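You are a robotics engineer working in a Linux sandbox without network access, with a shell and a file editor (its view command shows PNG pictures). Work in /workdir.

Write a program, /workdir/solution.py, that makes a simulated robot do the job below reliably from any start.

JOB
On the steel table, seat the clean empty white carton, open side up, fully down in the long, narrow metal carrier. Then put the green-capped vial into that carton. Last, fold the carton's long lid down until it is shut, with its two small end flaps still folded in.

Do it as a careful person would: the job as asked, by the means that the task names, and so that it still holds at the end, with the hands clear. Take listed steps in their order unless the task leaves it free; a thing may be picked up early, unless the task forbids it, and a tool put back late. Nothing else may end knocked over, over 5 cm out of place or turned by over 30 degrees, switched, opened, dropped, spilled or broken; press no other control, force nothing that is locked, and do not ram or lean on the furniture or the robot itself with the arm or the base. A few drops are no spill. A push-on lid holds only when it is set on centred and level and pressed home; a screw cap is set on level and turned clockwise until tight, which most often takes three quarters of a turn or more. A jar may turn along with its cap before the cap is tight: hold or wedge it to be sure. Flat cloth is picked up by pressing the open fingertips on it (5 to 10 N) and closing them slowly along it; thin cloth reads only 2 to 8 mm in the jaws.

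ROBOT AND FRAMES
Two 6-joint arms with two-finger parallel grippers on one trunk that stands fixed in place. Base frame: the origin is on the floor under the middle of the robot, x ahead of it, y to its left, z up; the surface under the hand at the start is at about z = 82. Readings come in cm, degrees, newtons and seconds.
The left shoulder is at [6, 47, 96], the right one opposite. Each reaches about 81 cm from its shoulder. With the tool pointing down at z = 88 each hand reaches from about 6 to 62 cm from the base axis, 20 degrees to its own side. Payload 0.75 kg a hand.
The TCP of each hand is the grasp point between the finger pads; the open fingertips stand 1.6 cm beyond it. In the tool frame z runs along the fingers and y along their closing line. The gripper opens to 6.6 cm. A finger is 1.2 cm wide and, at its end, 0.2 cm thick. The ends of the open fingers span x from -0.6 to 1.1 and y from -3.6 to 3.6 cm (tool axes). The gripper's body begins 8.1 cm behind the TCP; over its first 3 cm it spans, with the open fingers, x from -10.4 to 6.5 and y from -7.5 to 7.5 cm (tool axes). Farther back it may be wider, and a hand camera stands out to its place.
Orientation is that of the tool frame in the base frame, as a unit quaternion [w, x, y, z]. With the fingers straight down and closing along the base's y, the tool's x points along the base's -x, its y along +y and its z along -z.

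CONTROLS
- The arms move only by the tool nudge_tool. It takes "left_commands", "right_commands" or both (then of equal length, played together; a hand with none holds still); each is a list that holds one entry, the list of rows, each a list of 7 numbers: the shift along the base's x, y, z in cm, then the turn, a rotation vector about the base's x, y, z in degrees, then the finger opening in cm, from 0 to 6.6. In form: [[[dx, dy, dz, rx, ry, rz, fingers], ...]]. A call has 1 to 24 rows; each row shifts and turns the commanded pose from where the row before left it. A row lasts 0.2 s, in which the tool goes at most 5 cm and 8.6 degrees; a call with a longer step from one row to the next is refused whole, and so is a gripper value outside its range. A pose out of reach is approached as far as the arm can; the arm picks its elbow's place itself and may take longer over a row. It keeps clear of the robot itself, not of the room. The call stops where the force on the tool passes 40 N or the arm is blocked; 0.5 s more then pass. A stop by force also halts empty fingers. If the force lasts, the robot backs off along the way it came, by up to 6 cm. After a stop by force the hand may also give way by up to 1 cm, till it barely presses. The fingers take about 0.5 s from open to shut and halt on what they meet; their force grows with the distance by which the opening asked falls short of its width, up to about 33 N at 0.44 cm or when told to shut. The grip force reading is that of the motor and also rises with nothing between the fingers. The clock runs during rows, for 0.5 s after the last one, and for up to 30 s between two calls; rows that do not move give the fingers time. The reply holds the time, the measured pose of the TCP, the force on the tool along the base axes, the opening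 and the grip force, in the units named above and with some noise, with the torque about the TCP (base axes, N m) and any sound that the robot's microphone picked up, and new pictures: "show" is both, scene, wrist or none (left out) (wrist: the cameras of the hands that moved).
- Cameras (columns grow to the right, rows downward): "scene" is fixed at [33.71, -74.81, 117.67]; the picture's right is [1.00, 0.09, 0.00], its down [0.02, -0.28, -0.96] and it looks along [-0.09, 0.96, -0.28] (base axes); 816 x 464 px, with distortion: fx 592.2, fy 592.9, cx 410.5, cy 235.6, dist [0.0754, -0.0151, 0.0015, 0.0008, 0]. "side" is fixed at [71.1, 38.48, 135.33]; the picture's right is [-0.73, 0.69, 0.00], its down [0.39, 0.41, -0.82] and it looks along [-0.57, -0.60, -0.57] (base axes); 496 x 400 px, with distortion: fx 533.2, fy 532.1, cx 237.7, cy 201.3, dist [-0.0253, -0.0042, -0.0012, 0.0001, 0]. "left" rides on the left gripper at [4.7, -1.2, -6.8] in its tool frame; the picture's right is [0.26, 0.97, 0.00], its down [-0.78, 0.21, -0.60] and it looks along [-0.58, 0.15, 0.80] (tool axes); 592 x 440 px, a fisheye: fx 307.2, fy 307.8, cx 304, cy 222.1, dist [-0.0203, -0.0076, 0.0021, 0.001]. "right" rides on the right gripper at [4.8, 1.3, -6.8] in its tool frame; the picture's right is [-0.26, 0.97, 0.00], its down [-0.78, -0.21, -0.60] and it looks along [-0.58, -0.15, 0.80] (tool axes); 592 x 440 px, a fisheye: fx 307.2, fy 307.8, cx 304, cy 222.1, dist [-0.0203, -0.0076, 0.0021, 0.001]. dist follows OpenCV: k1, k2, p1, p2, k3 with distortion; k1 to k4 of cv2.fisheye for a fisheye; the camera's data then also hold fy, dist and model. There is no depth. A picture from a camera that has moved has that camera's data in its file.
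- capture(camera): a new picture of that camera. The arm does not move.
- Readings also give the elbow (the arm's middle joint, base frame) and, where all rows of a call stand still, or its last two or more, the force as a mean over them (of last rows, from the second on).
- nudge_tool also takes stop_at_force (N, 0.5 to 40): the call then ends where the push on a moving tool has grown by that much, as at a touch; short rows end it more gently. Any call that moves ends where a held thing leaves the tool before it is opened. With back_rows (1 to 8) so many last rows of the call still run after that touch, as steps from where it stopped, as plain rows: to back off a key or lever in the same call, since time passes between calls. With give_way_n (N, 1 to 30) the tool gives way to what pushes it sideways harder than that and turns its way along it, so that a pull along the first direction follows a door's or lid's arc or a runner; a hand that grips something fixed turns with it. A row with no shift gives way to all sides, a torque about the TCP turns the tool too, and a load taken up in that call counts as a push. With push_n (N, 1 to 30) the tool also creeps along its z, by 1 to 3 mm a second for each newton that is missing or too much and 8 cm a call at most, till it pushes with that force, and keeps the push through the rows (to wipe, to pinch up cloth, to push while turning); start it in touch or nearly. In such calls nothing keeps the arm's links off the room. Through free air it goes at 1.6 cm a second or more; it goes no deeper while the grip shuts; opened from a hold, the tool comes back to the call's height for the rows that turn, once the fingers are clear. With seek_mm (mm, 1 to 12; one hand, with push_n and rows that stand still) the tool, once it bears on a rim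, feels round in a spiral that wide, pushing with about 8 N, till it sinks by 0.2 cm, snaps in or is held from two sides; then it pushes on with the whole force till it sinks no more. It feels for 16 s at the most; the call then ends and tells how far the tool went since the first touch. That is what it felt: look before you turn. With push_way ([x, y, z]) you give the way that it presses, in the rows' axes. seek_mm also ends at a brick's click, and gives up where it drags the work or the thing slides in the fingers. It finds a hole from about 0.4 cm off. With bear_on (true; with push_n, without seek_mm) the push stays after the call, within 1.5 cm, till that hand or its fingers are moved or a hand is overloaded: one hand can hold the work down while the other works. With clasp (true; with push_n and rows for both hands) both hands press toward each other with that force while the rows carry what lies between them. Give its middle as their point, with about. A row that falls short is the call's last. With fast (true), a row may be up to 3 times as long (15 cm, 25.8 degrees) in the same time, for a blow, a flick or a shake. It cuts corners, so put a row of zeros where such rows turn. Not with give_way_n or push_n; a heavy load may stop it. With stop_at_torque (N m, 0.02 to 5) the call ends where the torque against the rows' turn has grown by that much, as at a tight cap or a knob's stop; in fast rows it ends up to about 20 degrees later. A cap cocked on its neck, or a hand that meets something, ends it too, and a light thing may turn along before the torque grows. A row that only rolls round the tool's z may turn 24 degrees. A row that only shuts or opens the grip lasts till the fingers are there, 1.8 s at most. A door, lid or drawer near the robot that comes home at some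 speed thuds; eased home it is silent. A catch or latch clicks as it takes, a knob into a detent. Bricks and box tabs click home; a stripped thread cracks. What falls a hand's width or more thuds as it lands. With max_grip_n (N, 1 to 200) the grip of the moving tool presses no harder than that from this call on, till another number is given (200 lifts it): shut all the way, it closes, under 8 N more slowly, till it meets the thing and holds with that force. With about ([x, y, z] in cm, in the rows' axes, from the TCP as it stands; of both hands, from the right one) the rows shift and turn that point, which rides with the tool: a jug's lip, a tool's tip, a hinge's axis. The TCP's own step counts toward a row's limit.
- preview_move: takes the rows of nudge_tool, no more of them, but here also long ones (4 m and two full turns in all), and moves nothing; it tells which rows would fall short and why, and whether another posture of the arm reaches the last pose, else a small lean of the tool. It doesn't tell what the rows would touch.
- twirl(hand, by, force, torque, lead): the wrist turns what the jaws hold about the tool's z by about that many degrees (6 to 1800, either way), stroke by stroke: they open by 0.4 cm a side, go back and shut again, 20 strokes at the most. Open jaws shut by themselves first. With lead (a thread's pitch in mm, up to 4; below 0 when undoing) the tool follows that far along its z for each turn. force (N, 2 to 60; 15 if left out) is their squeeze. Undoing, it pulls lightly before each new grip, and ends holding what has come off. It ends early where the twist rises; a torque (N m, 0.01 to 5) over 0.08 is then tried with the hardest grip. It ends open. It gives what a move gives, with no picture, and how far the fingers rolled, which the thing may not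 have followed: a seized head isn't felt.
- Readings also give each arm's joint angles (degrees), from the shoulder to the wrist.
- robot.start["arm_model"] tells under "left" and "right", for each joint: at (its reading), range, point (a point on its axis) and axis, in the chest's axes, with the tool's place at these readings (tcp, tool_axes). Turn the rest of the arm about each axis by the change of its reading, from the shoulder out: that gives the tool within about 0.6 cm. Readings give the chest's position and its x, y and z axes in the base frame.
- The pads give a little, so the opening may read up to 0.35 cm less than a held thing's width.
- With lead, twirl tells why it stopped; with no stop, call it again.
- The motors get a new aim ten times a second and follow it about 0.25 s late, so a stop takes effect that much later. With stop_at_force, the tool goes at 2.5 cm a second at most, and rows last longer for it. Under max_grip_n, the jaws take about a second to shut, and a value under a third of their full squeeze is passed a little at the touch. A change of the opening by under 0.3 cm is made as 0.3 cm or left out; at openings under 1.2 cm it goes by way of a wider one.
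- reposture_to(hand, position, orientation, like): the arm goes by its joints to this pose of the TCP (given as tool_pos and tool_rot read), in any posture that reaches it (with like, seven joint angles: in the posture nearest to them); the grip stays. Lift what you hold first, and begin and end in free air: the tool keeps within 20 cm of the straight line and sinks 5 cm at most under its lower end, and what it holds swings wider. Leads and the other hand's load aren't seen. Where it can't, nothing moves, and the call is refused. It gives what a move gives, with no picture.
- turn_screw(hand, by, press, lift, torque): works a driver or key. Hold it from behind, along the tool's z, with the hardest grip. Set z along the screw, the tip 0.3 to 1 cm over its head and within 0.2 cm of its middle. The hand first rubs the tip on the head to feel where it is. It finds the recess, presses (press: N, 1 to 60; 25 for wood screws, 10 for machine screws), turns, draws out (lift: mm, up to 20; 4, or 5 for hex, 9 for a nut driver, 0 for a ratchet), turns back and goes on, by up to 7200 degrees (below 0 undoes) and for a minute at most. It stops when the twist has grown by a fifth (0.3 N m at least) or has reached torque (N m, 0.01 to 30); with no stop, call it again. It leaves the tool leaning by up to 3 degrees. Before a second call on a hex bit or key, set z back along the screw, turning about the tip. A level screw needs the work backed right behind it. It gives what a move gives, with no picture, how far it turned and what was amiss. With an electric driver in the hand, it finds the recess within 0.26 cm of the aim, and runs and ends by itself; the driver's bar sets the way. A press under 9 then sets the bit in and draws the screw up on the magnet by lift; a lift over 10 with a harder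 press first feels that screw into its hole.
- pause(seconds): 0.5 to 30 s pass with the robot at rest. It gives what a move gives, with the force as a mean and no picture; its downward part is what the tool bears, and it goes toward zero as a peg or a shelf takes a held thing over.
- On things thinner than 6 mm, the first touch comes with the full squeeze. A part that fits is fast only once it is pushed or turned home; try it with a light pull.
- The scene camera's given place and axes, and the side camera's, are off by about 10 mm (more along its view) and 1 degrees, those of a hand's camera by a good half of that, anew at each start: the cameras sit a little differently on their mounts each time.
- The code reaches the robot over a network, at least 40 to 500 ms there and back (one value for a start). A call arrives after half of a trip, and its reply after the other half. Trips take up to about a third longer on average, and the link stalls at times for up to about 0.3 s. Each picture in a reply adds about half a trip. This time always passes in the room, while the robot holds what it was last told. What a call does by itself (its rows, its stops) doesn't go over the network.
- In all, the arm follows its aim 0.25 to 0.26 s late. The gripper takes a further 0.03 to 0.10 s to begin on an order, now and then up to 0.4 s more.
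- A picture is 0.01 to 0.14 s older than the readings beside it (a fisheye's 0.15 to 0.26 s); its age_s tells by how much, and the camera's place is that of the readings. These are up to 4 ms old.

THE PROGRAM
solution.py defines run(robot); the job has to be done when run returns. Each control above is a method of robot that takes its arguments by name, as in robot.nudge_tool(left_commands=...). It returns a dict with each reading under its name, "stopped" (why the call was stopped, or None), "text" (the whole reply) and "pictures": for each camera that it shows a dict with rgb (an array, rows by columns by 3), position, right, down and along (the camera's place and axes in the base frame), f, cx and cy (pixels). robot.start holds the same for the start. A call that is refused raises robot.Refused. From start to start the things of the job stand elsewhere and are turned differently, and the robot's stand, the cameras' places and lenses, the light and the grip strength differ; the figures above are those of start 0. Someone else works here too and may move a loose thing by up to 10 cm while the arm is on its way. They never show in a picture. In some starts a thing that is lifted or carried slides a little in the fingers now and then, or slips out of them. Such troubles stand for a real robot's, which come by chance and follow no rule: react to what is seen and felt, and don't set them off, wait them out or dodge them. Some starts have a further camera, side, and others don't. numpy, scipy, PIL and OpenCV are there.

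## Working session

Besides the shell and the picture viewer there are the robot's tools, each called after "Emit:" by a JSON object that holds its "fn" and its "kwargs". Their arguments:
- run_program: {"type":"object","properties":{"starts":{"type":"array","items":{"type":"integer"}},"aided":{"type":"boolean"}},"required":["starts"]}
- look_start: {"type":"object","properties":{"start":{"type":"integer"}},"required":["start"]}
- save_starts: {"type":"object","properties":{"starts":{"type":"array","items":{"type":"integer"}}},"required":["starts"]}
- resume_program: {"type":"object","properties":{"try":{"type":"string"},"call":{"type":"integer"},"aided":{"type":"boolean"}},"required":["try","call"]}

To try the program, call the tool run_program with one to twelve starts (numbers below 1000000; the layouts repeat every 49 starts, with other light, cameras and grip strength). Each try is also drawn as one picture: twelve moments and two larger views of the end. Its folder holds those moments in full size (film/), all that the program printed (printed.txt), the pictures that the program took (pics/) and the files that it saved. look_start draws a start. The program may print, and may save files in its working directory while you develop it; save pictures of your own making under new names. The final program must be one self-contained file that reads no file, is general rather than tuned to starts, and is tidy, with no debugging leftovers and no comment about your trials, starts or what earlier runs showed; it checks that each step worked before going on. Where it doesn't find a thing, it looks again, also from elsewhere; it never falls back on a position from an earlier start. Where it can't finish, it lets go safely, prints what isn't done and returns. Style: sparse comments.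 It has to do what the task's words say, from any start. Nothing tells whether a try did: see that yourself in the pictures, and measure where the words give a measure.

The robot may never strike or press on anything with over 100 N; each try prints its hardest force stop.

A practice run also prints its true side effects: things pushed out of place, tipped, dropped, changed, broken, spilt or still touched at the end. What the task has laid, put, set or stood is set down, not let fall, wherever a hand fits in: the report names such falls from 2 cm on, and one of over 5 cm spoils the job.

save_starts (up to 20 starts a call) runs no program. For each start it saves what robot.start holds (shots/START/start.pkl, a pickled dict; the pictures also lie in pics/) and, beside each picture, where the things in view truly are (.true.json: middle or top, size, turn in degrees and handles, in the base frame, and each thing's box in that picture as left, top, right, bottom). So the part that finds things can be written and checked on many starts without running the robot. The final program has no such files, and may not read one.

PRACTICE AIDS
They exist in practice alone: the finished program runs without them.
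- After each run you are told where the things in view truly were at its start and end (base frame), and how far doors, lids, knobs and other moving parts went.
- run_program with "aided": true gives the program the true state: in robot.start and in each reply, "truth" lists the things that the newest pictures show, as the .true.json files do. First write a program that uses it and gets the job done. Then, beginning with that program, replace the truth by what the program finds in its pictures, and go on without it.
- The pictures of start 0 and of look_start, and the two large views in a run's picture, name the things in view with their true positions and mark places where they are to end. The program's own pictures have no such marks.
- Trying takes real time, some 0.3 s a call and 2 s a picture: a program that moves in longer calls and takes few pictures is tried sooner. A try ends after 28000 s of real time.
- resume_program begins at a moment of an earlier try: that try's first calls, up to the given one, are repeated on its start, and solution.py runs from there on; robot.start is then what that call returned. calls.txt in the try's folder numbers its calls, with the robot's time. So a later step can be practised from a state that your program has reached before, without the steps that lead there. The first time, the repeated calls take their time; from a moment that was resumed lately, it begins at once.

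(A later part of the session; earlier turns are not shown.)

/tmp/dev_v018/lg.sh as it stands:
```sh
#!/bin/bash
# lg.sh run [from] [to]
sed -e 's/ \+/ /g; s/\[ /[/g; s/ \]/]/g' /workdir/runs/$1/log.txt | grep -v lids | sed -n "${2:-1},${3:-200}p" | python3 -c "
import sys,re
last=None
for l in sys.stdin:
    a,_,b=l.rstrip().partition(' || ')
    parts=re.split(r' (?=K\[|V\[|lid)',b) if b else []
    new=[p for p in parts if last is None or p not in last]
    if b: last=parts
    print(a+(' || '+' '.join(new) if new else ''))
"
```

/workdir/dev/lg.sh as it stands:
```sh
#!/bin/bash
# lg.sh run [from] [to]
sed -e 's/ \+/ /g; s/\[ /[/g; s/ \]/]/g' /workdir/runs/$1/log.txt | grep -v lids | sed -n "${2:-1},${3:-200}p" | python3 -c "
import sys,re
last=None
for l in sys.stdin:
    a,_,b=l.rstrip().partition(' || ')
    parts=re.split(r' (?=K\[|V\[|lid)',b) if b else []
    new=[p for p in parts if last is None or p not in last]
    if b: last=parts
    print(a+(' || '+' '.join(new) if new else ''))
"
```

Emit:
{"fn": "run_program", "kwargs": {"starts": [10,18,28,31,19,32], "aided": true}}

```text
start 10: the program ran to its end; ended at 187 s after 139 calls; force stops 0; side effects: none; picture: runs/020_start10/film.png
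truly, at the start (base frame, cm): empty carton middle [28.8, 17.0, 84.0], turned 74.0 degrees; carton carrier top [39.3, 1.2, 82.4], turned 16.0 degrees; green-capped vial middle [29.0, -13.8, 83.7], turned -90.0 degrees; empty carton top [28.8, 17.0, 82.2], turned 74.0 degrees; carton lid middle [29.7, 20.0, 87.6], turned to 130.3 degrees (shut 0.0, open 165.0); flip-off cap middle [29.0, -13.8, 85.6], turned -90.0 degrees; carton carrier middle [39.3, 1.2, 83.8], turned 16.0 degrees; front dust flap middle [33.1, 15.8, 86.1], turned to -0.0 degrees (shut 0.0, open 150.0); rear dust flap middle [24.5, 18.3, 86.1], turned to -0.0 degrees (shut 0.0, open 150.0); front dust flap middle [44.6, 22.0, 87.3], turned to 112.0 degrees (shut 0.0, open 150.0); transparent box middle [52.5, -13.0, 84.7], turned -88.0 degrees; carton lid middle [51.2, 19.5, 87.7], turned to 125.0 degrees (shut 0.0, open 165.0); packed vial middle [46.8, 21.3, 84.1], turned -75.0 degrees; packed vial middle [46.6, 23.0, 84.1], turned 153.0 degrees; packed vial middle [48.9, 21.5, 84.1], turned -37.0 degrees; tool drawer middle [33.7, -11.8, 70.0], slid to 0.0 (shut 0.0, open 30.0)
truly, at the end (base frame, cm): empty carton middle [39.3, 1.4, 84.4], turned 16.0 degrees; carton carrier top [39.2, 1.5, 82.4], turned 16.0 degrees; green-capped vial middle [39.0, 1.3, 84.3], turned -135.0 degrees; empty carton top [39.3, 1.4, 82.6], turned 16.0 degrees; carton lid middle [39.3, 1.4, 86.6], turned to -0.0 degrees (shut 0.0, open 165.0); front dust flap middle [44.6, 22.0, 87.3], turned to 112.0 degrees (shut 0.0, open 150.0); sample box lid middle [50.8, 45.0, 86.8], turned to -0.0 degrees (shut 0.0, open 115.0); start button middle [50.7, -50.5, 88.2], slid to -0.0 (shut 0.0, open 0.4); packed vial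 middle [46.6, 23.0, 84.1], turned 153.0 degrees; lidded sample box middle [51.0, 45.0, 84.3], turned -94.0 degrees; packed vial middle [46.8, 21.3, 84.1], turned -75.0 degrees; reject tray middle [52.0, -38.5, 84.2], turned -93.0 degrees; packed vial middle [48.7, 23.2, 84.1], turned 81.0 degrees; capless vial middle [53.0, -39.8, 84.1], turned -40.0 degrees; packed vial middle [48.9, 21.5, 84.1], turned -37.0 degrees; stop button middle [50.7, -57.4, 88.2], slid to -0.0 (shut 0.0, open 0.4)
truly, parts that move: carton lid turns from 0 (shut) to 165 (open) degrees: 130.3 at the start, 130.3 to 130.9 on the way, 130.9 at the end; front dust flap turns from 0 (shut) to 150 (open) degrees: -0 at the start, -0 to -0 on the way, -0 at the end; rear dust flap turns from 0 (shut) to 150 (open) degrees: -0 at the start, -0 to -0 on the way, -0 at the end; front dust flap turns from 0 (shut) to 150 (open) degrees: 112 at the start, 112 to 112 on the way, 112 at the end; carton lid turns from 0 (shut) to 165 (open) degrees: 125 at the start, 125 to 125 on the way, 125 at the end; tool drawer slides from 0 (shut) to 300 (open) mm: 0 at the start, 0 to 0 on the way, 0 at the end; sample box lid turns from 0 (shut) to 115 (open) degrees: -0 at the start, -0 to -0 on the way, -0 at the end; front dust flap turns from 0 (shut) to 150 (open) degrees: 112 at the start, 112 to 112 on the way, 112 at the end
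The carton is seated, holds the vial and is shut.
final rel [ 0.07 -0.12  0.35] lid -0.0 vial tilt 0

start 18: the program ran to its end; ended at 250 s after 165 calls; force stops 0; side effects: none; picture: runs/020_start18/film.png
truly, at the start (base frame, cm): empty carton middle [53.2, 13.7, 84.0], turned 4.0 degrees; carton carrier top [48.0, -5.3, 82.4], turned -104.0 degrees; green-capped vial middle [43.2, -18.8, 83.7], turned -90.0 degrees; empty carton top [53.2, 13.7, 82.2], turned 4.0 degrees; carton lid middle [56.3, 13.9, 87.6], turned to 130.3 degrees (shut 0.0, open 165.0); rear dust flap middle [52.9, 18.2, 86.1], turned to -0.0 degrees (shut 0.0, open 150.0); front dust flap middle [53.6, 9.2, 86.1], turned to -0.0 degrees (shut 0.0, open 150.0); flip-off cap middle [43.2, -18.8, 85.6], turned -90.0 degrees; front dust flap middle [58.8, 17.0, 87.3], turned to 112.0 degrees (shut 0.0, open 150.0); carton carrier middle [48.0, -5.3, 83.8], turned -104.0 degrees; packed vial middle [60.8, 18.0, 84.1], turned 153.0 degrees; packed vial middle [61.0, 16.3, 84.1], turned -75.0 degrees; carton drawer middle [38.7, 26.4, 70.0], slid to 0.0 (shut 0.0, open 30.0); packed vial middle [62.9, 18.2, 84.1], turned 81.0 degrees; packed vial middle [63.1, 16.5, 84.1], turned -37.0 degrees; carton lid middle [65.4, 14.5, 87.7], turned to 125.0 degrees (shut 0.0, open 165.0)
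truly, at the end (base frame, cm): empty carton middle [48.3, -5.3, 84.4], turned -103.0 degrees; carton carrier top [48.0, -5.3, 82.4], turned -103.0 degrees; green-capped vial middle [48.3, -5.6, 84.3], turned -47.0 degrees; empty carton top [48.3, -5.3, 82.6], turned -103.0 degrees; carton lid middle [48.3, -5.3, 86.6], turned to -0.0 degrees (shut 0.0, open 165.0); start button middle [55.7, -55.5, 88.2], slid to -0.0 (shut 0.0, open 0.4); carton drawer middle [38.7, 26.4, 70.0], slid to 0.0 (shut 0.0, open 30.0); front dust flap middle [59.8, 51.1, 87.3], turned to 112.0 degrees (shut 0.0, open 150.0); stop button middle [55.7, -62.4, 88.2], slid to -0.0 (shut 0.0, open 0.4); front dust flap middle [58.8, 17.0, 87.3], turned to 112.0 degrees (shut 0.0, open 150.0); sample box lid middle [65.0, 40.0, 86.8], turned to -0.0 degrees (shut 0.0, open 115.0); front dust flap middle [43.9, -4.3, 86.5], turned to -0.0 degrees (shut 0.0, open 150.0); kitchen scale tare button middle [42.4, 74.5, 87.9], slid to -0.0 (shut 0.0, open 0.2); power switch middle [63.7, -55.5, 88.8], turned to 90.0 degrees (shut 0.0, open 90.0); flip-off cap middle [48.3, -5.6, 86.2], turned -47.0 degrees; lidded sample box middle [65.2, 40.0, 84.3], turned -94.0 degrees
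truly, parts that move: carton lid turns from 0 (shut) to 165 (open) degrees: 130.3 at the start, 130.3 to 130.3 on the way, 130.3 at the end; rear dust flap turns from 0 (shut) to 150 (open) degrees: -0 at the start, -0 to -0 on the way, -0 at the end; front dust flap turns from 0 (shut) to 150 (open) degrees: -0 at the start, -0 to -0 on the way, -0 at the end; front dust flap turns from 0 (shut) to 150 (open) degrees: 112 at the start, 112 to 112 on the way, 112 at the end; carton drawer slides from 0 (shut) to 300 (open) mm: 0 at the start, 0 to 0 on the way, 0 at the end; carton lid turns from 0 (shut) to 165 (open) degrees: 125 at the start, 125 to 125 on the way, 125 at the end; carton lid turns from 0 (shut) to 165 (open) degrees: 130.3 at the start, -0 to 132 on the way, -0 at the end; front dust flap turns from 0 (shut) to 150 (open) degrees: 112 at the start, 112 to 112 on the way, 112 at the end
The carton is seated, holds the vial and is shut.
final rel [-0.07  0.29  0.35] lid -0.0 vial tilt 0

start 28: the program ran to its end; ended at 325 s after 229 calls; force stops 0; side effects: packed carton tipped; packed carton vial tipped; packed carton vial tipped; packed carton vial tipped; packed carton vial tipped; packed carton vial tipped; picture: runs/020_start28/film.png
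truly, at the start (base frame, cm): empty carton middle [53.5, 16.4, 84.0], turned -89.0 degrees; carton carrier top [37.4, 8.8, 82.4], turned -141.0 degrees; green-capped vial middle [33.1, -13.8, 83.7], turned -90.0 degrees; empty carton top [53.5, 16.4, 82.2], turned -89.0 degrees; carton lid middle [53.6, 13.3, 87.6], turned to 130.3 degrees (shut 0.0, open 165.0); flip-off cap middle [33.1, -13.8, 85.6], turned -90.0 degrees; front dust flap middle [48.7, 22.0, 87.3], turned to 112.0 degrees (shut 0.0, open 150.0); carton carrier middle [37.4, 8.8, 83.8], turned -141.0 degrees; front dust flap middle [49.0, 16.2, 86.1], turned to -0.0 degrees (shut 0.0, open 150.0); packed vial middle [50.7, 23.0, 84.1], turned 153.0 degrees; packed vial middle [50.9, 21.3, 84.1], turned -75.0 degrees; carton lid middle [55.3, 19.5, 87.7], turned to 125.0 degrees (shut 0.0, open 165.0); packed vial middle [52.8, 23.2, 84.1], turned 81.0 degrees; packed vial middle [53.0, 21.5, 84.1], turned -37.0 degrees; packed vial middle [55.0, 23.3, 84.1], turned 39.0 degrees; packed vial middle [55.2, 21.6, 84.1], turned 126.0 degrees
truly, at the end (base frame, cm): empty carton middle [40.2, 11.0, 83.9], turned 37.0 degrees; carton carrier top [35.6, 7.8, 82.4], turned -142.0 degrees; green-capped vial middle [40.3, 10.6, 82.9], turned 127.0 degrees; empty carton top [38.7, 9.9, 83.9], turned 37.0 degrees; carton lid middle [42.6, 12.9, 87.4], turned to 148.7 degrees (shut 0.0, open 165.0); front dust flap middle [39.0, 15.8, 83.9], turned to 0.0 degrees (shut 0.0, open 150.0); packed vial middle [50.2, 23.5, 84.4], turned -178.0 degrees; sample box lid middle [54.9, 45.0, 86.8], turned to -0.0 degrees (shut 0.0, open 115.0); front dust flap middle [49.7, 56.1, 87.3], turned to 112.0 degrees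 (shut 0.0, open 150.0); start button middle [55.7, -50.5, 88.2], slid to -0.0 (shut 0.0, open 0.4); front dust flap middle [48.8, 20.7, 83.9], turned to 112.0 degrees (shut 0.0, open 150.0); packed vial middle [50.6, 23.9, 82.9], turned 2.0 degrees; packed vial middle [51.7, 23.6, 84.1], turned -30.0 degrees; reject tray middle [56.1, -38.5, 84.2], turned -93.0 degrees; lidded sample box middle [55.1, 45.0, 84.3], turned -94.0 degrees; capless vial middle [57.1, -39.8, 84.1], turned -40.0 degrees
truly, parts that move: carton lid turns from 0 (shut) to 165 (open) degrees: 130.3 at the start, 130.3 to 130.3 on the way, 130.3 at the end; front dust flap turns from 0 (shut) to 150 (open) degrees: 112 at the start, 112 to 112 on the way, 112 at the end; front dust flap turns from 0 (shut) to 150 (open) degrees: -0 at the start, -0 to -0 on the way, -0 at the end; carton lid turns from 0 (shut) to 165 (open) degrees: 125 at the start, 125 to 136.4 on the way, 136.4 at the end; carton lid turns from 0 (shut) to 165 (open) degrees: 130.3 at the start, 130.3 to 148.7 on the way, 148.7 at the end; sample box lid turns from 0 (shut) to 115 (open) degrees: -0 at the start, -0 to -0 on the way, -0 at the end; front dust flap turns from 0 (shut) to 150 (open) degrees: 112 at the start, 112 to 112 on the way, 112 at the end; tool drawer slides from 0 (shut) to 300 (open) mm: 0 at the start, 0 to 0 on the way, 0 at the end
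Trouble in seating the carton in the carrier: the fingers didn't get into the carton.
Trouble in shutting the lid: the carton is no longer where it was.
Trouble in seating the carton in the carrier: the carton's lid is in the way.
The carton is seated, holds the vial and is shut.
final rel [-5.59  0.31 -0.15] lid 148.7 vial tilt 91

start 31: the program ran to its end; ended at 772 s after 441 calls; force stops 0; side effects: none; picture: runs/020_start31/film.png
truly, at the start (base frame, cm): empty carton middle [42.1, 6.4, 84.0], turned -174.0 degrees; carton carrier top [60.3, 2.7, 82.4], turned 32.0 degrees; green-capped vial middle [42.1, -18.8, 83.7], turned -90.0 degrees; empty carton top [42.1, 6.4, 82.2], turned -174.0 degrees; carton lid middle [39.0, 6.1, 87.6], turned to 130.3 degrees (shut 0.0, open 165.0); front dust flap middle [41.6, 10.9, 86.1], turned to -0.0 degrees (shut 0.0, open 150.0); rear dust flap middle [42.5, 1.9, 86.1], turned to -0.0 degrees (shut 0.0, open 150.0); flip-off cap middle [42.1, -18.8, 85.6], turned -90.0 degrees; front dust flap middle [57.7, 17.0, 87.3], turned to 112.0 degrees (shut 0.0, open 150.0); packed vial middle [59.7, 18.0, 84.1], turned 153.0 degrees; packed vial middle [59.9, 16.3, 84.1], turned -75.0 degrees; packed vial middle [61.8, 18.2, 84.1], turned 81.0 degrees; packed vial middle [62.0, 16.5, 84.1], turned -37.0 degrees; carton lid middle [64.3, 14.5, 87.7], turned to 125.0 degrees (shut 0.0, open 165.0); carton drawer middle [38.7, 26.4, 70.0], slid to 0.0 (shut 0.0, open 30.0); packed vial middle [64.0, 18.3, 84.1], turned 39.0 degrees
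truly, at the end (base frame, cm): empty carton middle [60.1, 2.2, 84.4], turned -156.0 degrees; carton carrier top [60.4, 2.4, 82.4], turned 32.0 degrees; green-capped vial middle [60.2, 4.3, 84.3], turned -134.0 degrees; empty carton top [60.1, 2.2, 82.6], turned -156.0 degrees; carton lid middle [60.1, 2.2, 86.6], turned to -0.0 degrees (shut 0.0, open 165.0); start button middle [55.7, -55.5, 88.2], slid to -0.0 (shut 0.0, open 0.4); front dust flap middle [58.7, 51.1, 87.3], turned to 112.0 degrees (shut 0.0, open 150.0); carton drawer middle [38.7, 26.4, 70.0], slid to 0.0 (shut 0.0, open 30.0); sample box lid middle [63.9, 40.0, 86.8], turned to -0.0 degrees (shut 0.0, open 115.0); stop button middle [55.7, -62.4, 88.2], slid to -0.0 (shut 0.0, open 0.4); front dust flap middle [57.7, 17.0, 87.3], turned to 112.0 degrees (shut 0.0, open 150.0); carton lid middle [65.1, 48.2, 87.7], turned to 125.0 degrees (shut 0.0, open 165.0); lidded sample box middle [64.1, 40.0, 84.3], turned -94.0 degrees; kitchen scale tare button middle [42.4, 74.5, 87.9], slid to -0.0 (shut 0.0, open 0.2); tool drawer middle [38.7, -16.8, 70.0], slid to 0.0 (shut 0.0, open 30.0); power switch middle [63.7, -55.5, 88.8], turned to 90.0 degrees (shut 0.0, open 90.0)
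truly, parts that move: carton lid turns from 0 (shut) to 165 (open) degrees: 130.3 at the start, 130.3 to 130.3 on the way, 130.3 at the end; front dust flap turns from 0 (shut) to 150 (open) degrees: -0 at the start, -0 to -0 on the way, -0 at the end; rear dust flap turns from 0 (shut) to 150 (open) degrees: -0 at the start, -0 to -0 on the way, -0 at the end; front dust flap turns from 0 (shut) to 150 (open) degrees: 112 at the start, 112 to 112 on the way, 112 at the end; carton lid turns from 0 (shut) to 165 (open) degrees: 125 at the start, 125 to 125 on the way, 125 at the end; carton drawer slides from 0 (shut) to 300 (open) mm: 0 at the start, 0 to 0 on the way, 0 at the end; front dust flap turns from 0 (shut) to 150 (open) degrees: 112 at the start, 112 to 112 on the way, 112 at the end; sample box lid turns from 0 (shut) to 115 (open) degrees: -0 at the start, -0 to -0 on the way, -0 at the end
Not done: seating the carton in the carrier, centring the carton.
final rel [-0.36 -0.01  0.35] lid -0.0 vial tilt 0

start 19: the program ran to its end; ended at 457 s after 270 calls; force stops 0; side effects: none; picture: runs/020_start19/film.png
truly, at the start (base frame, cm): empty carton middle [44.2, 23.7, 84.0], turned -13.0 degrees; carton carrier top [57.3, 3.9, 82.4], turned 82.0 degrees; green-capped vial middle [37.3, -13.8, 83.7], turned -90.0 degrees; empty carton top [44.2, 23.7, 82.2], turned -13.0 degrees; carton lid middle [47.2, 23.0, 87.6], turned to 130.3 degrees (shut 0.0, open 165.0); flip-off cap middle [37.3, -13.8, 85.6], turned -90.0 degrees; rear dust flap middle [45.2, 28.1, 86.1], turned to -0.0 degrees (shut 0.0, open 150.0); front dust flap middle [43.3, 19.3, 86.1], turned to -0.0 degrees (shut 0.0, open 150.0); front dust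 flap middle [52.9, 22.0, 87.3], turned to 112.0 degrees (shut 0.0, open 150.0); tool drawer middle [33.7, -11.8, 70.0], slid to 0.0 (shut 0.0, open 30.0); carton carrier middle [57.3, 3.9, 83.8], turned 82.0 degrees; packed vial middle [54.9, 23.0, 84.1], turned 153.0 degrees; packed vial middle [55.1, 21.3, 84.1], turned -75.0 degrees; transparent box middle [60.8, -13.0, 84.7], turned -88.0 degrees; carton lid middle [59.5, 19.5, 87.7], turned to 125.0 degrees (shut 0.0, open 165.0); packed vial middle [57.0, 23.2, 84.1], turned 81.0 degrees
truly, at the end (base frame, cm): empty carton middle [56.5, -0.5, 84.5], turned -93.0 degrees; carton carrier top [57.0, 2.4, 82.4], turned 83.0 degrees; green-capped vial middle [56.0, -1.3, 84.1], turned -79.0 degrees; empty carton top [56.6, 0.0, 82.7], turned -93.0 degrees; carton lid middle [56.4, -3.7, 87.7], turned to 101.1 degrees (shut 0.0, open 165.0); front dust flap middle [52.9, 22.0, 87.3], turned to 112.0 degrees (shut 0.0, open 150.0); start button middle [50.7, -50.5, 88.2], slid to -0.0 (shut 0.0, open 0.4); front dust flap middle [53.9, 56.1, 87.3], turned to 112.0 degrees (shut 0.0, open 150.0); sample box lid middle [59.1, 45.0, 86.8], turned to -0.0 degrees (shut 0.0, open 115.0); packed vial middle [54.9, 23.0, 84.1], turned 153.0 degrees; stop button middle [50.7, -57.4, 88.2], slid to -0.0 (shut 0.0, open 0.4); packed vial middle [55.1, 21.3, 84.1], turned -75.0 degrees; lidded sample box middle [59.3, 45.0, 84.3], turned -94.0 degrees; packed vial middle [57.0, 23.2, 84.1], turned 81.0 degrees; carton lid middle [60.3, 53.2, 87.7], turned to 125.0 degrees (shut 0.0, open 165.0); packed vial middle [57.2, 21.5, 84.1], turned -37.0 degrees
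truly, parts that move: carton lid turns from 0 (shut) to 165 (open) degrees: 130.3 at the start, 130.3 to 130.3 on the way, 130.3 at the end; rear dust flap turns from 0 (shut) to 150 (open) degrees: -0 at the start, -0 to -0 on the way, -0 at the end; front dust flap turns from 0 (shut) to 150 (open) degrees: -0 at the start, -0 to -0 on the way, -0 at the end; front dust flap turns from 0 (shut) to 150 (open) degrees: 112 at the start, 112 to 112 on the way, 112 at the end; tool drawer slides from 0 (shut) to 300 (open) mm: 0 at the start, 0 to 0 on the way, 0 at the end; carton lid turns from 0 (shut) to 165 (open) degrees: 125 at the start, 125 to 125 on the way, 125 at the end; carton lid turns from 0 (shut) to 165 (open) degrees: 130.3 at the start, 101.1 to 131.6 on the way, 101.1 at the end; front dust flap turns from 0 (shut) to 150 (open) degrees: 112 at the start, 112 to 112 on the way, 112 at the end
STOP 129 stopped in row 3 (left hand): the held thing left the tool; the commanded pose is now the measured one [('left', array([ 53.,  49.,  54., -37.,  51.,  61.]), array([52.5,  0.2, 89.8]))]
Trouble in shutting the lid: the arm was stopped: stopped in row 3 (left hand): the held thing left the tool; the commanded pose is now the measured one.
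Trouble in seating the carton in the carrier: the carton's lid is in the way.
Trouble in seating the carton in the carrier: the carton's lid is in the way.
Trouble in seating the carton in the carrier: the carton's lid is in the way.
Trouble in seating the carton in the carrier: the carton's lid is in the way.
Trouble in seating the carton in the carrier: the carton's lid is in the way.
Trouble in seating the carton in the carrier: the carton's lid is in the way.
Trouble in seating the carton in the carrier: the carton's lid is in the way.
Trouble in seating the carton in the carrier: the carton's lid is in the way.
Not done: finding the carton and the carrier, seating the carton in the carrier, centring the carton.
final rel [-2.94  0.14  0.45] lid 101.1 vial tilt 15

start 32: the program ran to its end; ended at 307 s after 243 calls; force stops 0; side effects: none; picture: runs/020_start32/film.png
truly, at the start (base frame, cm): empty carton middle [48.9, 12.3, 84.0], turned 100.0 degrees; carton carrier top [55.1, 1.7, 82.4], turned -80.0 degrees; green-capped vial middle [44.3, -18.8, 83.7], turned -90.0 degrees; empty carton top [48.9, 12.3, 82.2], turned 100.0 degrees; carton lid middle [48.3, 15.3, 87.6], turned to 130.3 degrees (shut 0.0, open 165.0); flip-off cap middle [44.3, -18.8, 85.6], turned -90.0 degrees; rear dust flap middle [44.5, 11.5, 86.1], turned to -0.0 degrees (shut 0.0, open 150.0); carton carrier middle [55.1, 1.7, 83.8], turned -80.0 degrees; front dust flap middle [53.3, 13.2, 86.1], turned to -0.0 degrees (shut 0.0, open 150.0); tool drawer middle [38.7, -16.8, 70.0], slid to 0.0 (shut 0.0, open 30.0); front dust flap middle [59.9, 17.0, 87.3], turned to 112.0 degrees (shut 0.0, open 150.0)
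truly, at the end (base frame, cm): empty carton middle [49.6, 14.9, 84.0], turned -42.0 degrees; carton carrier top [55.1, 1.7, 82.4], turned -80.0 degrees; green-capped vial middle [44.3, -18.8, 83.7], turned -90.0 degrees; empty carton top [49.6, 14.9, 82.2], turned -42.0 degrees; carton lid middle [52.0, 12.8, 87.6], turned to 132.1 degrees (shut 0.0, open 165.0); flip-off cap middle [44.3, -18.8, 85.6], turned -90.0 degrees; start button middle [55.7, -55.5, 88.2], slid to -0.0 (shut 0.0, open 0.4); rear dust flap middle [52.7, 18.2, 86.1], turned to -0.0 degrees (shut 0.0, open 150.0); front dust flap middle [46.6, 11.5, 86.1], turned to -0.0 degrees (shut 0.0, open 150.0); front dust flap middle [60.9, 51.1, 87.3], turned to 112.0 degrees (shut 0.0, open 150.0); stop button middle [55.7, -62.4, 88.2], slid to -0.0 (shut 0.0, open 0.4); front dust flap middle [59.9, 17.0, 87.3], turned to 112.0 degrees (shut 0.0, open 150.0); tool drawer middle [38.7, -16.8, 70.0], slid to 0.0 (shut 0.0, open 30.0); power switch middle [63.7, -55.5, 88.8], turned to 90.0 degrees (shut 0.0, open 90.0); sample box lid middle [66.1, 40.0, 86.8], turned to -0.0 degrees (shut 0.0, open 115.0); sample drawer middle [38.7, -59.9, 70.0], slid to 0.0 (shut 0.0, open 30.0)
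truly, parts that move: carton lid turns from 0 (shut) to 165 (open) degrees: 130.3 at the start, 130.3 to 132.1 on the way, 132.1 at the end; rear dust flap turns from 0 (shut) to 150 (open) degrees: -0 at the start, -0 to -0 on the way, -0 at the end; front dust flap turns from 0 (shut) to 150 (open) degrees: -0 at the start, -0 to -0 on the way, -0 at the end; tool drawer slides from 0 (shut) to 300 (open) mm: 0 at the start, 0 to 0 on the way, 0 at the end; front dust flap turns from 0 (shut) to 150 (open) degrees: 112 at the start, 112 to 112 on the way, 112 at the end; carton drawer slides from 0 (shut) to 300 (open) mm: 0 at the start, 0 to 0 on the way, 0 at the end; front dust flap turns from 0 (shut) to 150 (open) degrees: 112 at the start, 112 to 112 on the way, 112 at the end; sample box lid turns from 0 (shut) to 115 (open) degrees: -0 at the start, -0 to -0 on the way, -0 at the end
Trouble in seating the carton in the carrier: a place is out of reach.
Trouble in seating the carton in the carrier: a place is out of reach.
Trouble in seating the carton in the carrier: a place is out of reach.
Trouble in seating the carton in the carrier: a place is out of reach.
Trouble in seating the carton in the carrier: a place is out of reach.
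Trouble in seating the carton in the carrier: a place is out of reach.
Trouble in seating the carton in the carrier: a place is out of reach.
Trouble in seating the carton in the carrier: a place is out of reach.
Trouble in seating the carton in the carrier: a place is out of reach.
Not done: seating the carton in the carrier, putting the vial into the carton, shutting the lid, centring the carton.
final rel [-13.95  -3.12  -0.05] lid 132.1 vial tilt 0
```

```bash
cd /workdir; bash dev/lg.sh 020_start28 | cut -c1-190
```

```text
#8 STEP survey
#13 recognise K [37.6 9.6 82.] y-144 t4.4 score=0.79 lid=130 || C[53.5 16.4 82.] y-89 t0 K[37.4 8.8] V[33.1 -13.8 83.7] t0 lid130.3
#18 recognise C [53.7 16.1 81.9] y-92 t1.4 score=0.78 lid=130
#18 STEP seat_carton
#18 leg left c54.6 t10 direct=True
#23 recognise K [37.3 8.5 82.2] y-145 t1.4 score=0.78 lid=130
#26 refine K [37.6 9.1 81.8] y-145 t0.4 score=0.87
#32 recognise C [53.8 16.3 82.] y-92 t1.4 score=0.73 lid=130
#35 refine C [53.7 16.3 81.9] y-92 t0.3 score=0.67
Trouble in seating the carton in the carrier: the fingers didn't get into the carton.
#40 STEP survey
#46 recognise K [37.5 8.5 82.3] y-144 t1.6 score=0.8 lid=130 || C[53.6 16.5 82.] y-89 t0 lid131.0
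#51 recognise C [53.9 16.4 81.8] y-92 t1.7 score=0.77 lid=130
#51 STEP seat_carton
#51 leg left c57.7 t15 direct=True
#56 recognise K [37.1 8.4 82.2] y-145 t1.9 score=0.77 lid=130
#59 refine K [37.4 9.1 81.9] y-145 t0.1 score=0.85
#66 recognise C [53.9 16.3 82.1] y-93 t1.3 score=0.73 lid=130
#69 refine C [53.8 16.2 81.8] y-94 t0.1 score=0.56
#76 held gap 0.05 score=0.8 slip=[-0.47 -0.1 3.37] || C[53.2 16.3 84.6] y-91 t3 lid137.4
#79 held gap 0.05 score=0.81 slip=[-0.08 -0.21 1.34] || C[32.2 10.3 89.6] y-141 t2 lid137.5
#79 refine K [37.4 8.7 81.8] y-146 t0.2 score=0.65
#79 hover d=[0.23 0.37 -0.04]
#82 held gap 0.05 score=0.76 slip=[-0.06 -0.19 1.06] || C[37.9 8.7 87.] y-140 t6 rel[-0.33 0.39 4.95] 1
#87 inserted gap 0.05 err=[-0.08 0.17 0.53] || C[37.7 9. 82.4] y-140 t0 rel[-0.31 0.26 0.35] 0 K[37.3 9.] lid137.6
#89 held gap 0.05 score=0.79 slip=[-0.13 -0.52 1.4] || lid137.7
#96 seated [37.2 8.8 81.9] y-144 t0.1 rel=[-0.11 0.35 -0.65] s=[0.74 0.76 0.1 0.56] lid=140
#96 STEP load_vial
#104 vial cap=[32.48 -12.55 85.81]
#104 leg left c3.1 t35 direct=True
#112 seated [37.1 9.6 81.6] y-144 t1.0 rel=[-0.23 0.24 -0.59] s=[0.76 0.78 0.03 0.3] lid=140
#118 vial cap=[33.31 -14.13 85.5]
#121 vial cap=[33.19 -13.94 85.75]
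#130 heldvial gap 1.42 || V[37.9 9.6 91.9] t2
#130 refine C [37.7 9.4 82.4] y-144 t0.4 score=0.8
#135 lowered gap 1.42 err=[-0.12 0.22 0.37] || V[38.3 9. 85.] t3
#141 seated [37.2 9.8 82.] y-144 t0.7 rel=[-0.43 0.14 -0.56] s=[0.79 0.81 0.02 0.13] lid=140 || C[37.8 9.1 82.4] y-141 t0 rel[-0.51 0.17 0.35] -1 K[37.3 8.9] V[38.3 9. 84.3] t0 lid139.9
#141 inside at=[-0.61 0.32 3.99]
#141 STEP fold_lid
#146 seated [37.4 9. 82.5] y-144 t0.5 rel=[-0.38 0.26 -0.47] s=[0.77 0.81 0.02 0.42] lid=140
#149 refine C [38.3 9.2 82.4] y-144 t0.4 score=0.82
#157 squeezed middle=0.38 at=[0.34 -0.16 3.05] || C[37.7 9.1 82.6] y-142 t26 rel[-2.46 0.27 0.65] 0 K[35.6 7.8] V[38.3 9. 84.3] t21 lid144.0
#168 seated [35.5 8. 81.5] y-146 t2.3 rel=[-0.05 -0.55 -0.41] s=[0.79 0.61 0.33 1.94] lid=25 || C[40.2 11. 81.9] y37 t90 V[40.3 10.6 82.9] t91 lid148.7
#168 shut lid=25 error=0.07
#168 STEP fold_lid
#171 seated [36.1 7.6 82.4] y-146 t3.8 rel=[0.38 -0.41 0.32] s=[0.75 0.58 0.23 2.1] lid=0
#174 refine C [35.8 8.1 82.5] y-147 t0.8 score=0.43
Trouble in shutting the lid: the carton is no longer where it was.
#174 STEP survey
#177 seated [35.9 8.2 81.9] y-146 t2.7 rel=[0.47 -0.69 -0.34] s=[0.73 0.74 0.26 0.36] lid=0
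#180 seated [35.5 7.9 81.8] y-147 t2.9 rel=[0.58 -0.44 0.57] s=[0.65 0.77 0.07 0.97] lid=0
#180 STEP fold_lid
#183 seated [35.2 8. 81.1] y-147 t7.5 rel=[0.77 -0.87 0.82] s=[0.62 0.68 0.17 2.44] lid=0
#183 recognise K [35. 8. 82.5] y-146 t5.0 score=0.84 lid=0
#183 recognise C [32.5 11.2 81.3] y-147 t5.5 score=0.69 lid=0
#183 STEP seat_carton
Trouble in seating the carton in the carrier: the carton's lid is in the way.
#184 STEP survey
#187 seated [36.1 7.1 81.8] y-147 t1.4 rel=[0.73 -4.69 0.31] s=[0.71 0.78 0.09 1.33] lid=0
#187 recognise K [35.8 7.5 82.2] y-146 t1.1 score=0.81 lid=0
#190 seated [35.7 7.6 81.8] y-146 t1.6 rel=[0.73 -4.41 -0.2] s=[0.8 0.75 0.2 2.01] lid=0
#190 recognise K [35.7 7.7 81.8] y-146 t0.8 score=0.82 lid=0
#190 recognise C [35. 8.1 82.1] y-146 t2.8 score=0.8 lid=0
#190 STEP fold_lid
#193 seated [35.7 8. 81.] y-147 t4.6 rel=[0.49 -0.58 0.31] s=[0.73 0.69 0.3 1.57] lid=0
#196 refine C [36.2 6.6 82.4] y-145 t1.7 score=0.54
#202 squeezed middle=-0.49 at=[-0.48 -0.05 3.01]
#207 seated [36. 7.2 81.9] y-146 t1.0 rel=[0.62 -0.34 0.48] s=[0.78 0.7 0.2 3.] lid=0
#207 shut lid=0 error=0.65
#207 STEP fold_lid
#210 seated [36. 7.2 82.] y-147 t2.7 rel=[0.57 -0.66 0.4] s=[0.65 0.72 0.46 3.89] lid=0
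#213 refine C [36.4 6.5 82.] y-145 t0.9 score=0.61
#221 squeezed middle=-0.57 at=[-0.57 0.05 3.]
#226 seated [36.4 7.4 82.1] y-147 t1.0 rel=[0.43 -0.58 0.3] s=[0.79 0.7 0.47 4.76] lid=0
#226 shut lid=0 error=0.45
The carton is seated, holds the vial and is shut.
final rel [-5.59 0.31 -0.15] lid 148.7 vial tilt 91
```

View /workdir/runs/020_start28/film.png

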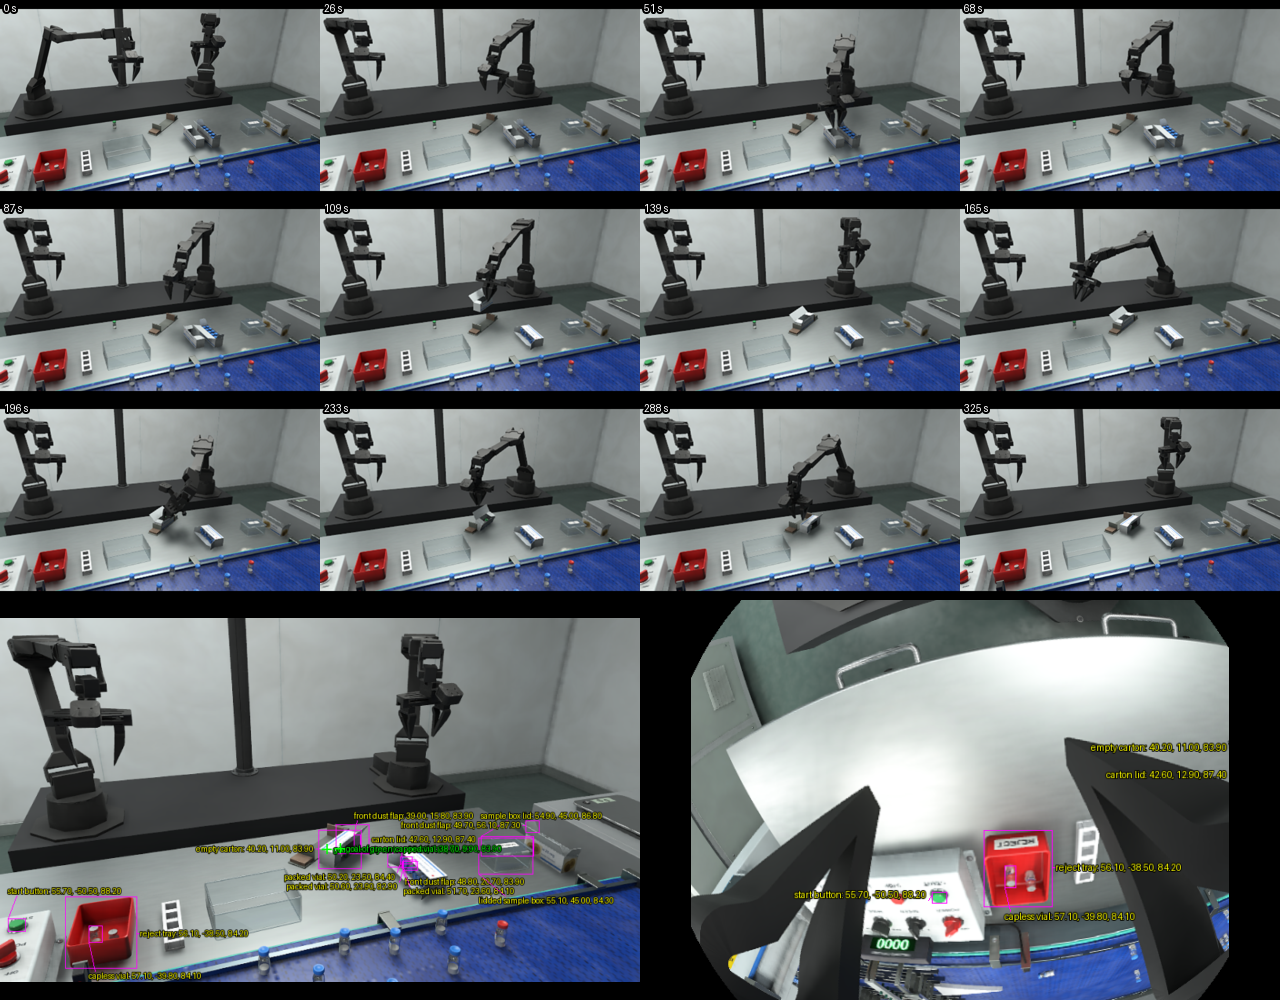

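```bash
cd /workdir; bash dev/lg.sh 020_start19 1 36| cut -c1-190; echo; bash dev/lg.sh 020_start31 1 48 | cut -c1-190; echo;  bash dev/lg.sh 020_start32 1 26 | cut -c1-190
```

```text
#8 STEP survey
#13 recognise K [56.4 3.9 81.5] y80 t2.8 score=0.7 lid=130 || C[44.2 23.7 82.] y-13 t0 K[57.3 3.9] V[37.3 -13.8 83.7] t0 lid130.3
#18 recognise C [44.2 23.5 82.3] y-13 t1.6 score=0.89 lid=130
#18 STEP seat_carton
#18 leg left c5.9 t35 direct=True
#23 recognise K [57.2 5.1 81.6] y81 t2.4 score=0.77 lid=130
#26 refine K [57.3 4.5 82.] y80 t0.6 score=0.61
#32 recognise C [44. 23.7 81.7] y-13 t2.8 score=0.84 lid=130
#35 refine C [44. 24.1 81.9] y-12 t0.1 score=0.8
#40 held gap 0.03 score=0.64 slip=[-0.27 -0.03 1.88] || C[44.4 23.5 85.2] y-13 t1 lid131.3
#44 held gap 0.03 score=0.63 slip=[-0.09 0.05 0.56] || C[52.7 0.9 90.2] y-98 t1 lid131.4
#44 refine K [57.4 4.4 82.] y80 t0.6 score=0.71
#44 hover d=[-0.05 -0.12 -0.04]
#47 held gap 0.03 score=0.7 slip=[-0.21 -0.29 1.6] || C[57.4 3.8 87.] y-99 t6 rel[-0.09 -0.11 4.95] -1 lid131.5
#51 inserted gap 0.03 err=[-0.05 -0.03 0.02] || C[57.2 3.9 82.4] y-99 t0 rel[0.05 -0.3 0.45] 0 K[56.9 3.9] lid131.6
#53 held gap 0.03 score=0.62 slip=[-0.19 -0.05 1.95]
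#62 seated [56.8 4.5 82.1] y81 t0.3 rel=[-0.07 -0.16 -0.26] s=[0.79 0.82 0.09 0.46] lid=130 || C[57.2 3.8 82.4] y-99 t0 rel[-0.07 -0.21 0.35] 0 K[57. 3.9]
#62 STEP load_vial
#70 vial cap=[36.59 -13.28 85.8]
#70 leg left c8.6 t40 direct=True
#78 seated [57.3 4.5 82.6] y81 t1.4 rel=[-0.03 -0.26 -0.55] s=[0.74 0.83 0.01 0.33] lid=130
#84 vial cap=[37.84 -13.47 85.2]
#87 vial cap=[37.8 -13.38 85.7]
#95 heldvial gap 1.40 || V[57. 4.2 92.3] t1
#95 refine C [57.3 4.2 82.3] y-99 t0.3 score=0.83
#100 lowered gap 1.40 err=[-0.04 -0.14 -0.] || V[56.7 3.7 85.8] t1
#108 seated [57.2 4.5 81.9] y81 t0.6 rel=[-0.18 -0.4 -0.63] s=[0.76 0.83 0.32 0.88] lid=130 || V[56.7 3.8 84.3] t0 lid131.3
#108 inside at=[-0.23 -1.13 4.]
#108 STEP fold_lid
#113 seated [56.6 5.2 81.5] y82 t1.5 rel=[-0.05 -0.02 -0.52] s=[0.8 0.82 0.07 0.62] lid=130
#116 refine C [57.3 4.5 82.2] y-98 t0.4 score=0.84
#124 squeezed middle=-0.04 at=[0.11 -2.69 4.2] || C[57.6 3.8 82.4] y-99 t1 rel[0.15 -0.28 0.35] 0 K[57.3 3.7] V[57. 3.7 84.3] t1 lid102.0
STOP 129 stopped in row 3 (left hand): the held thing left the tool; the commanded pose is now the measured one [('left', array([53., 49., 54., -37., 51., 61.]), array([52.5, 0.2, 89.8]))]
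Trouble in shutting the lid: the arm was stopped: stopped in row 3 (left hand): the held thing left the tool; the commanded pose is now the measured one.
#131 STEP survey
#137 seated [56.6 2. 81.2] y81 t7.7 rel=[-0.31 -1.35 2.29] s=[0.54 0.5 0.22 1.68] lid=0 || C[56.5 -0.5 82.4] y-93 t15 rel[-2.94 0.14 0.45] 4 K[57. 2.4] V[56. -1.3 84.1] t15 lid101.1

#8 STEP survey
#13 recognise K [59.9 1.5 83.] y-149 t3.1 score=0.56 lid=130 || C[42.1 6.4 82.] y-174 t0 K[60.3 2.7] V[42.1 -18.8 83.7] t0 lid130.3
#18 recognise C [41. 5.5 81.8] y-175 t1.2 score=0.83 lid=130
#18 STEP seat_carton
#18 leg left c25.1 t40 direct=True
#23 recognise K [60.6 3.8 82.4] y-147 t2.4 score=0.68 lid=130
#26 refine K [60.3 2.4 82.] y-149 t1.1 score=0.68
#32 recognise C [42.5 6.8 81.8] y-173 t0.7 score=0.75 lid=130
#35 refine C [42.2 6.5 81.9] y-173 t0.6 score=0.83
#40 held gap 0.03 score=0.62 slip=[-0.05 -0.01 0.6] || C[42. 6.2 85.] y-175 t0 lid130.8
#43 held gap 0.03 score=0.75 slip=[-0.06 -0.03 0.59] || C[55.3 4.2 88.2] y-149 t0 lid130.9
#43 refine K [60.3 2.7 82.] y-147 t0.8 score=0.46
#43 hover d=[-0.12 -0.25 0.08]
#46 held gap 0.03 score=0.7 slip=[-0.05 -0.03 0.68] || C[60.4 2.2 87.] y-150 t7 rel[-0.18 -0.48 4.95] -2
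#52 inserted gap 0.03 err=[-0.05 -0.04 0.07] || C[60.3 2.6 82.4] y-149 t0 rel[-0.05 -0.08 0.45] -1 lid131.0
#54 held gap 0.03 score=0.66 slip=[-0.07 -0.01 0.62] || C[60.3 2.6 82.4] y-149 t0 rel[-0.05 -0.08 0.35] -1
#63 seated [60.3 3.3 82.3] y-148 t0.7 rel=[0.06 -0.2 -0.11] s=[0.6 0.84 0.1 0.39] lid=130 || C[60.2 2.6 82.4] y-149 t0 rel[-0.14 -0.03 0.35] -1 lid131.1
#63 STEP load_vial
#71 vial cap=[42.74 -18.43 85.17]
#71 leg right c20.3 t0 direct=False
#75 vial cap=[42.35 -18.41 85.5]
#78 vial cap=[42.31 -18.22 85.35]
#85 heldvial gap 1.43 || V[42.7 -9.6 90.] t1
#91 STEP load_vial
#96 vial cap=[43.06 -9.2 86.03] || V[42.7 -9.7 83.7] t0
#96 leg left c14.2 t35 direct=True
#104 seated [59.8 3.2 82.1] y-148 t0.2 rel=[0.12 0.22 -0.42] s=[0.5 0.8 0.03 0.09] lid=130
#110 vial cap=[42.06 -10.52 85.01]
#113 vial cap=[42.09 -10.36 85.67]
#121 heldvial gap 1.39 || V[59. 4.5 92.5] t1
#121 refine C [59.8 2.3 82.3] y-149 t0.5 score=0.8
#126 lowered gap 1.34 err=[-0.08 0.06 0.21] || V[59.1 4.1 86.5] t1
#134 seated [60.3 2.9 81.9] y-147 t1.5 rel=[0.19 -0.13 -1.25] s=[0.58 0.81 0.18 1.34] lid=130 || V[59.1 4.1 84.3] t0
#134 inside at=[0.22 -1.96 3.42]
#134 STEP fold_lid
#137 seated [59.8 3.8 82.] y-147 t1.4 rel=[0.15 0.2 -0.87] s=[0.54 0.82 0.03 0.2] lid=130
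#140 refine C [59.9 2.3 82.2] y-149 t1.5 score=0.81
#148 squeezed middle=-0.15 at=[-0.04 -0.95 3.1] || C[60. 2.5 82.4] y-149 t0 rel[-0.36 -0.01 0.45] -1 V[58.9 3.9 84.3] t0 lid99.6
 #154 ['heard: thud']
#161 seated [60.5 3.1 81.7] y-146 t1.5 rel=[0.56 0.32 -2.88] s=[0.62 0.8 0.08 0.75] lid=0 || C[60.2 2.4 82.4] y-149 t0 rel[-0.24 -0.2 0.35] -1 V[59.3 4. 84.3] t0 lid-0.0
#161 shut lid=0 error=0.7
#161 STEP fold_lid
#164 seated [60.3 3. 82.2] y-147 t0.3 rel=[0.41 0.29 -1.51] s=[0.67 0.8 0.07 0.68] lid=0
#167 refine C [59.9 2.1 82.5] y-150 t1.0 score=0.78
#170 seated [60.3 3.1 82.] y-147 t0.4 rel=[0.43 0.55 -1.99] s=[0.65 0.78 0.1 0.85] lid=0
#170 shut lid=0 error=0.53
#170 STEP fold_lid
#173 seated [60.5 3.3 81.9] y-146 t0.3 rel=[0.47 0.57 -2.36] s=[0.64 0.76 0.1 0.76] lid=0

#8 STEP survey
#13 recognise K [54.8 0.1 81.3] y-81 t3.9 score=0.67 lid=130 || C[48.9 12.3 82.] y100 t0 K[55.1 1.7] V[44.3 -18.8 83.7] t0 lid130.3
#21 recognise C [49.4 13. 82.3] y103 t2.6 score=0.81 lid=130
#21 STEP seat_carton
#21 leg left c21.0 t15 direct=False
#27 recognise C [49.1 12.2 82.] y103 t1.5 score=0.82 lid=130
#30 refine C [48.7 12.2 82.] y103 t0.3 score=0.83
#35 held gap 0.04 score=0.83 slip=[-0.06 0.01 0.19] || C[48.7 12.5 84.9] y101 t0 lid131.2
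#40 held gap 0.04 score=0.8 slip=[-0.25 -0.4 3.9] || C[49.5 14.9 87.9] y-43 t5 lid131.3
#51 recognise C [49.5 15.1 82.] y-39 t1.5 score=0.85 lid=130 || C[49.6 14.9 82.] y-42 t0 lid132.1
#51 STEP seat_carton
#51 leg left c12.9 t45 direct=True
#56 recognise K [55.1 0.8 83.] y-78 t4.2 score=0.73 lid=130
#59 refine K [54.8 1.1 81.9] y-78 t0.4 score=0.76
Trouble in seating the carton in the carrier: a place is out of reach.
#62 STEP survey
#67 recognise K [54.6 2.5 80.9] y-77 t3.1 score=0.7 lid=130
#72 recognise C [49.8 15.4 82.] y-39 t1.7 score=0.86 lid=130
#72 STEP seat_carton
#72 leg left c12.5 t45 direct=True
#77 recognise K [55.2 0.8 83.] y-78 t5.0 score=0.72 lid=130
#80 refine K [54.8 1.2 81.9] y-78 t0.9 score=0.76
Trouble in seating the carton in the carrier: a place is out of reach.
#83 STEP survey
#88 recognise K [54.6 2.7 80.8] y-77 t3.6 score=0.67 lid=130
#93 recognise C [49.8 15.3 82.] y-38 t1.5 score=0.86 lid=130
```

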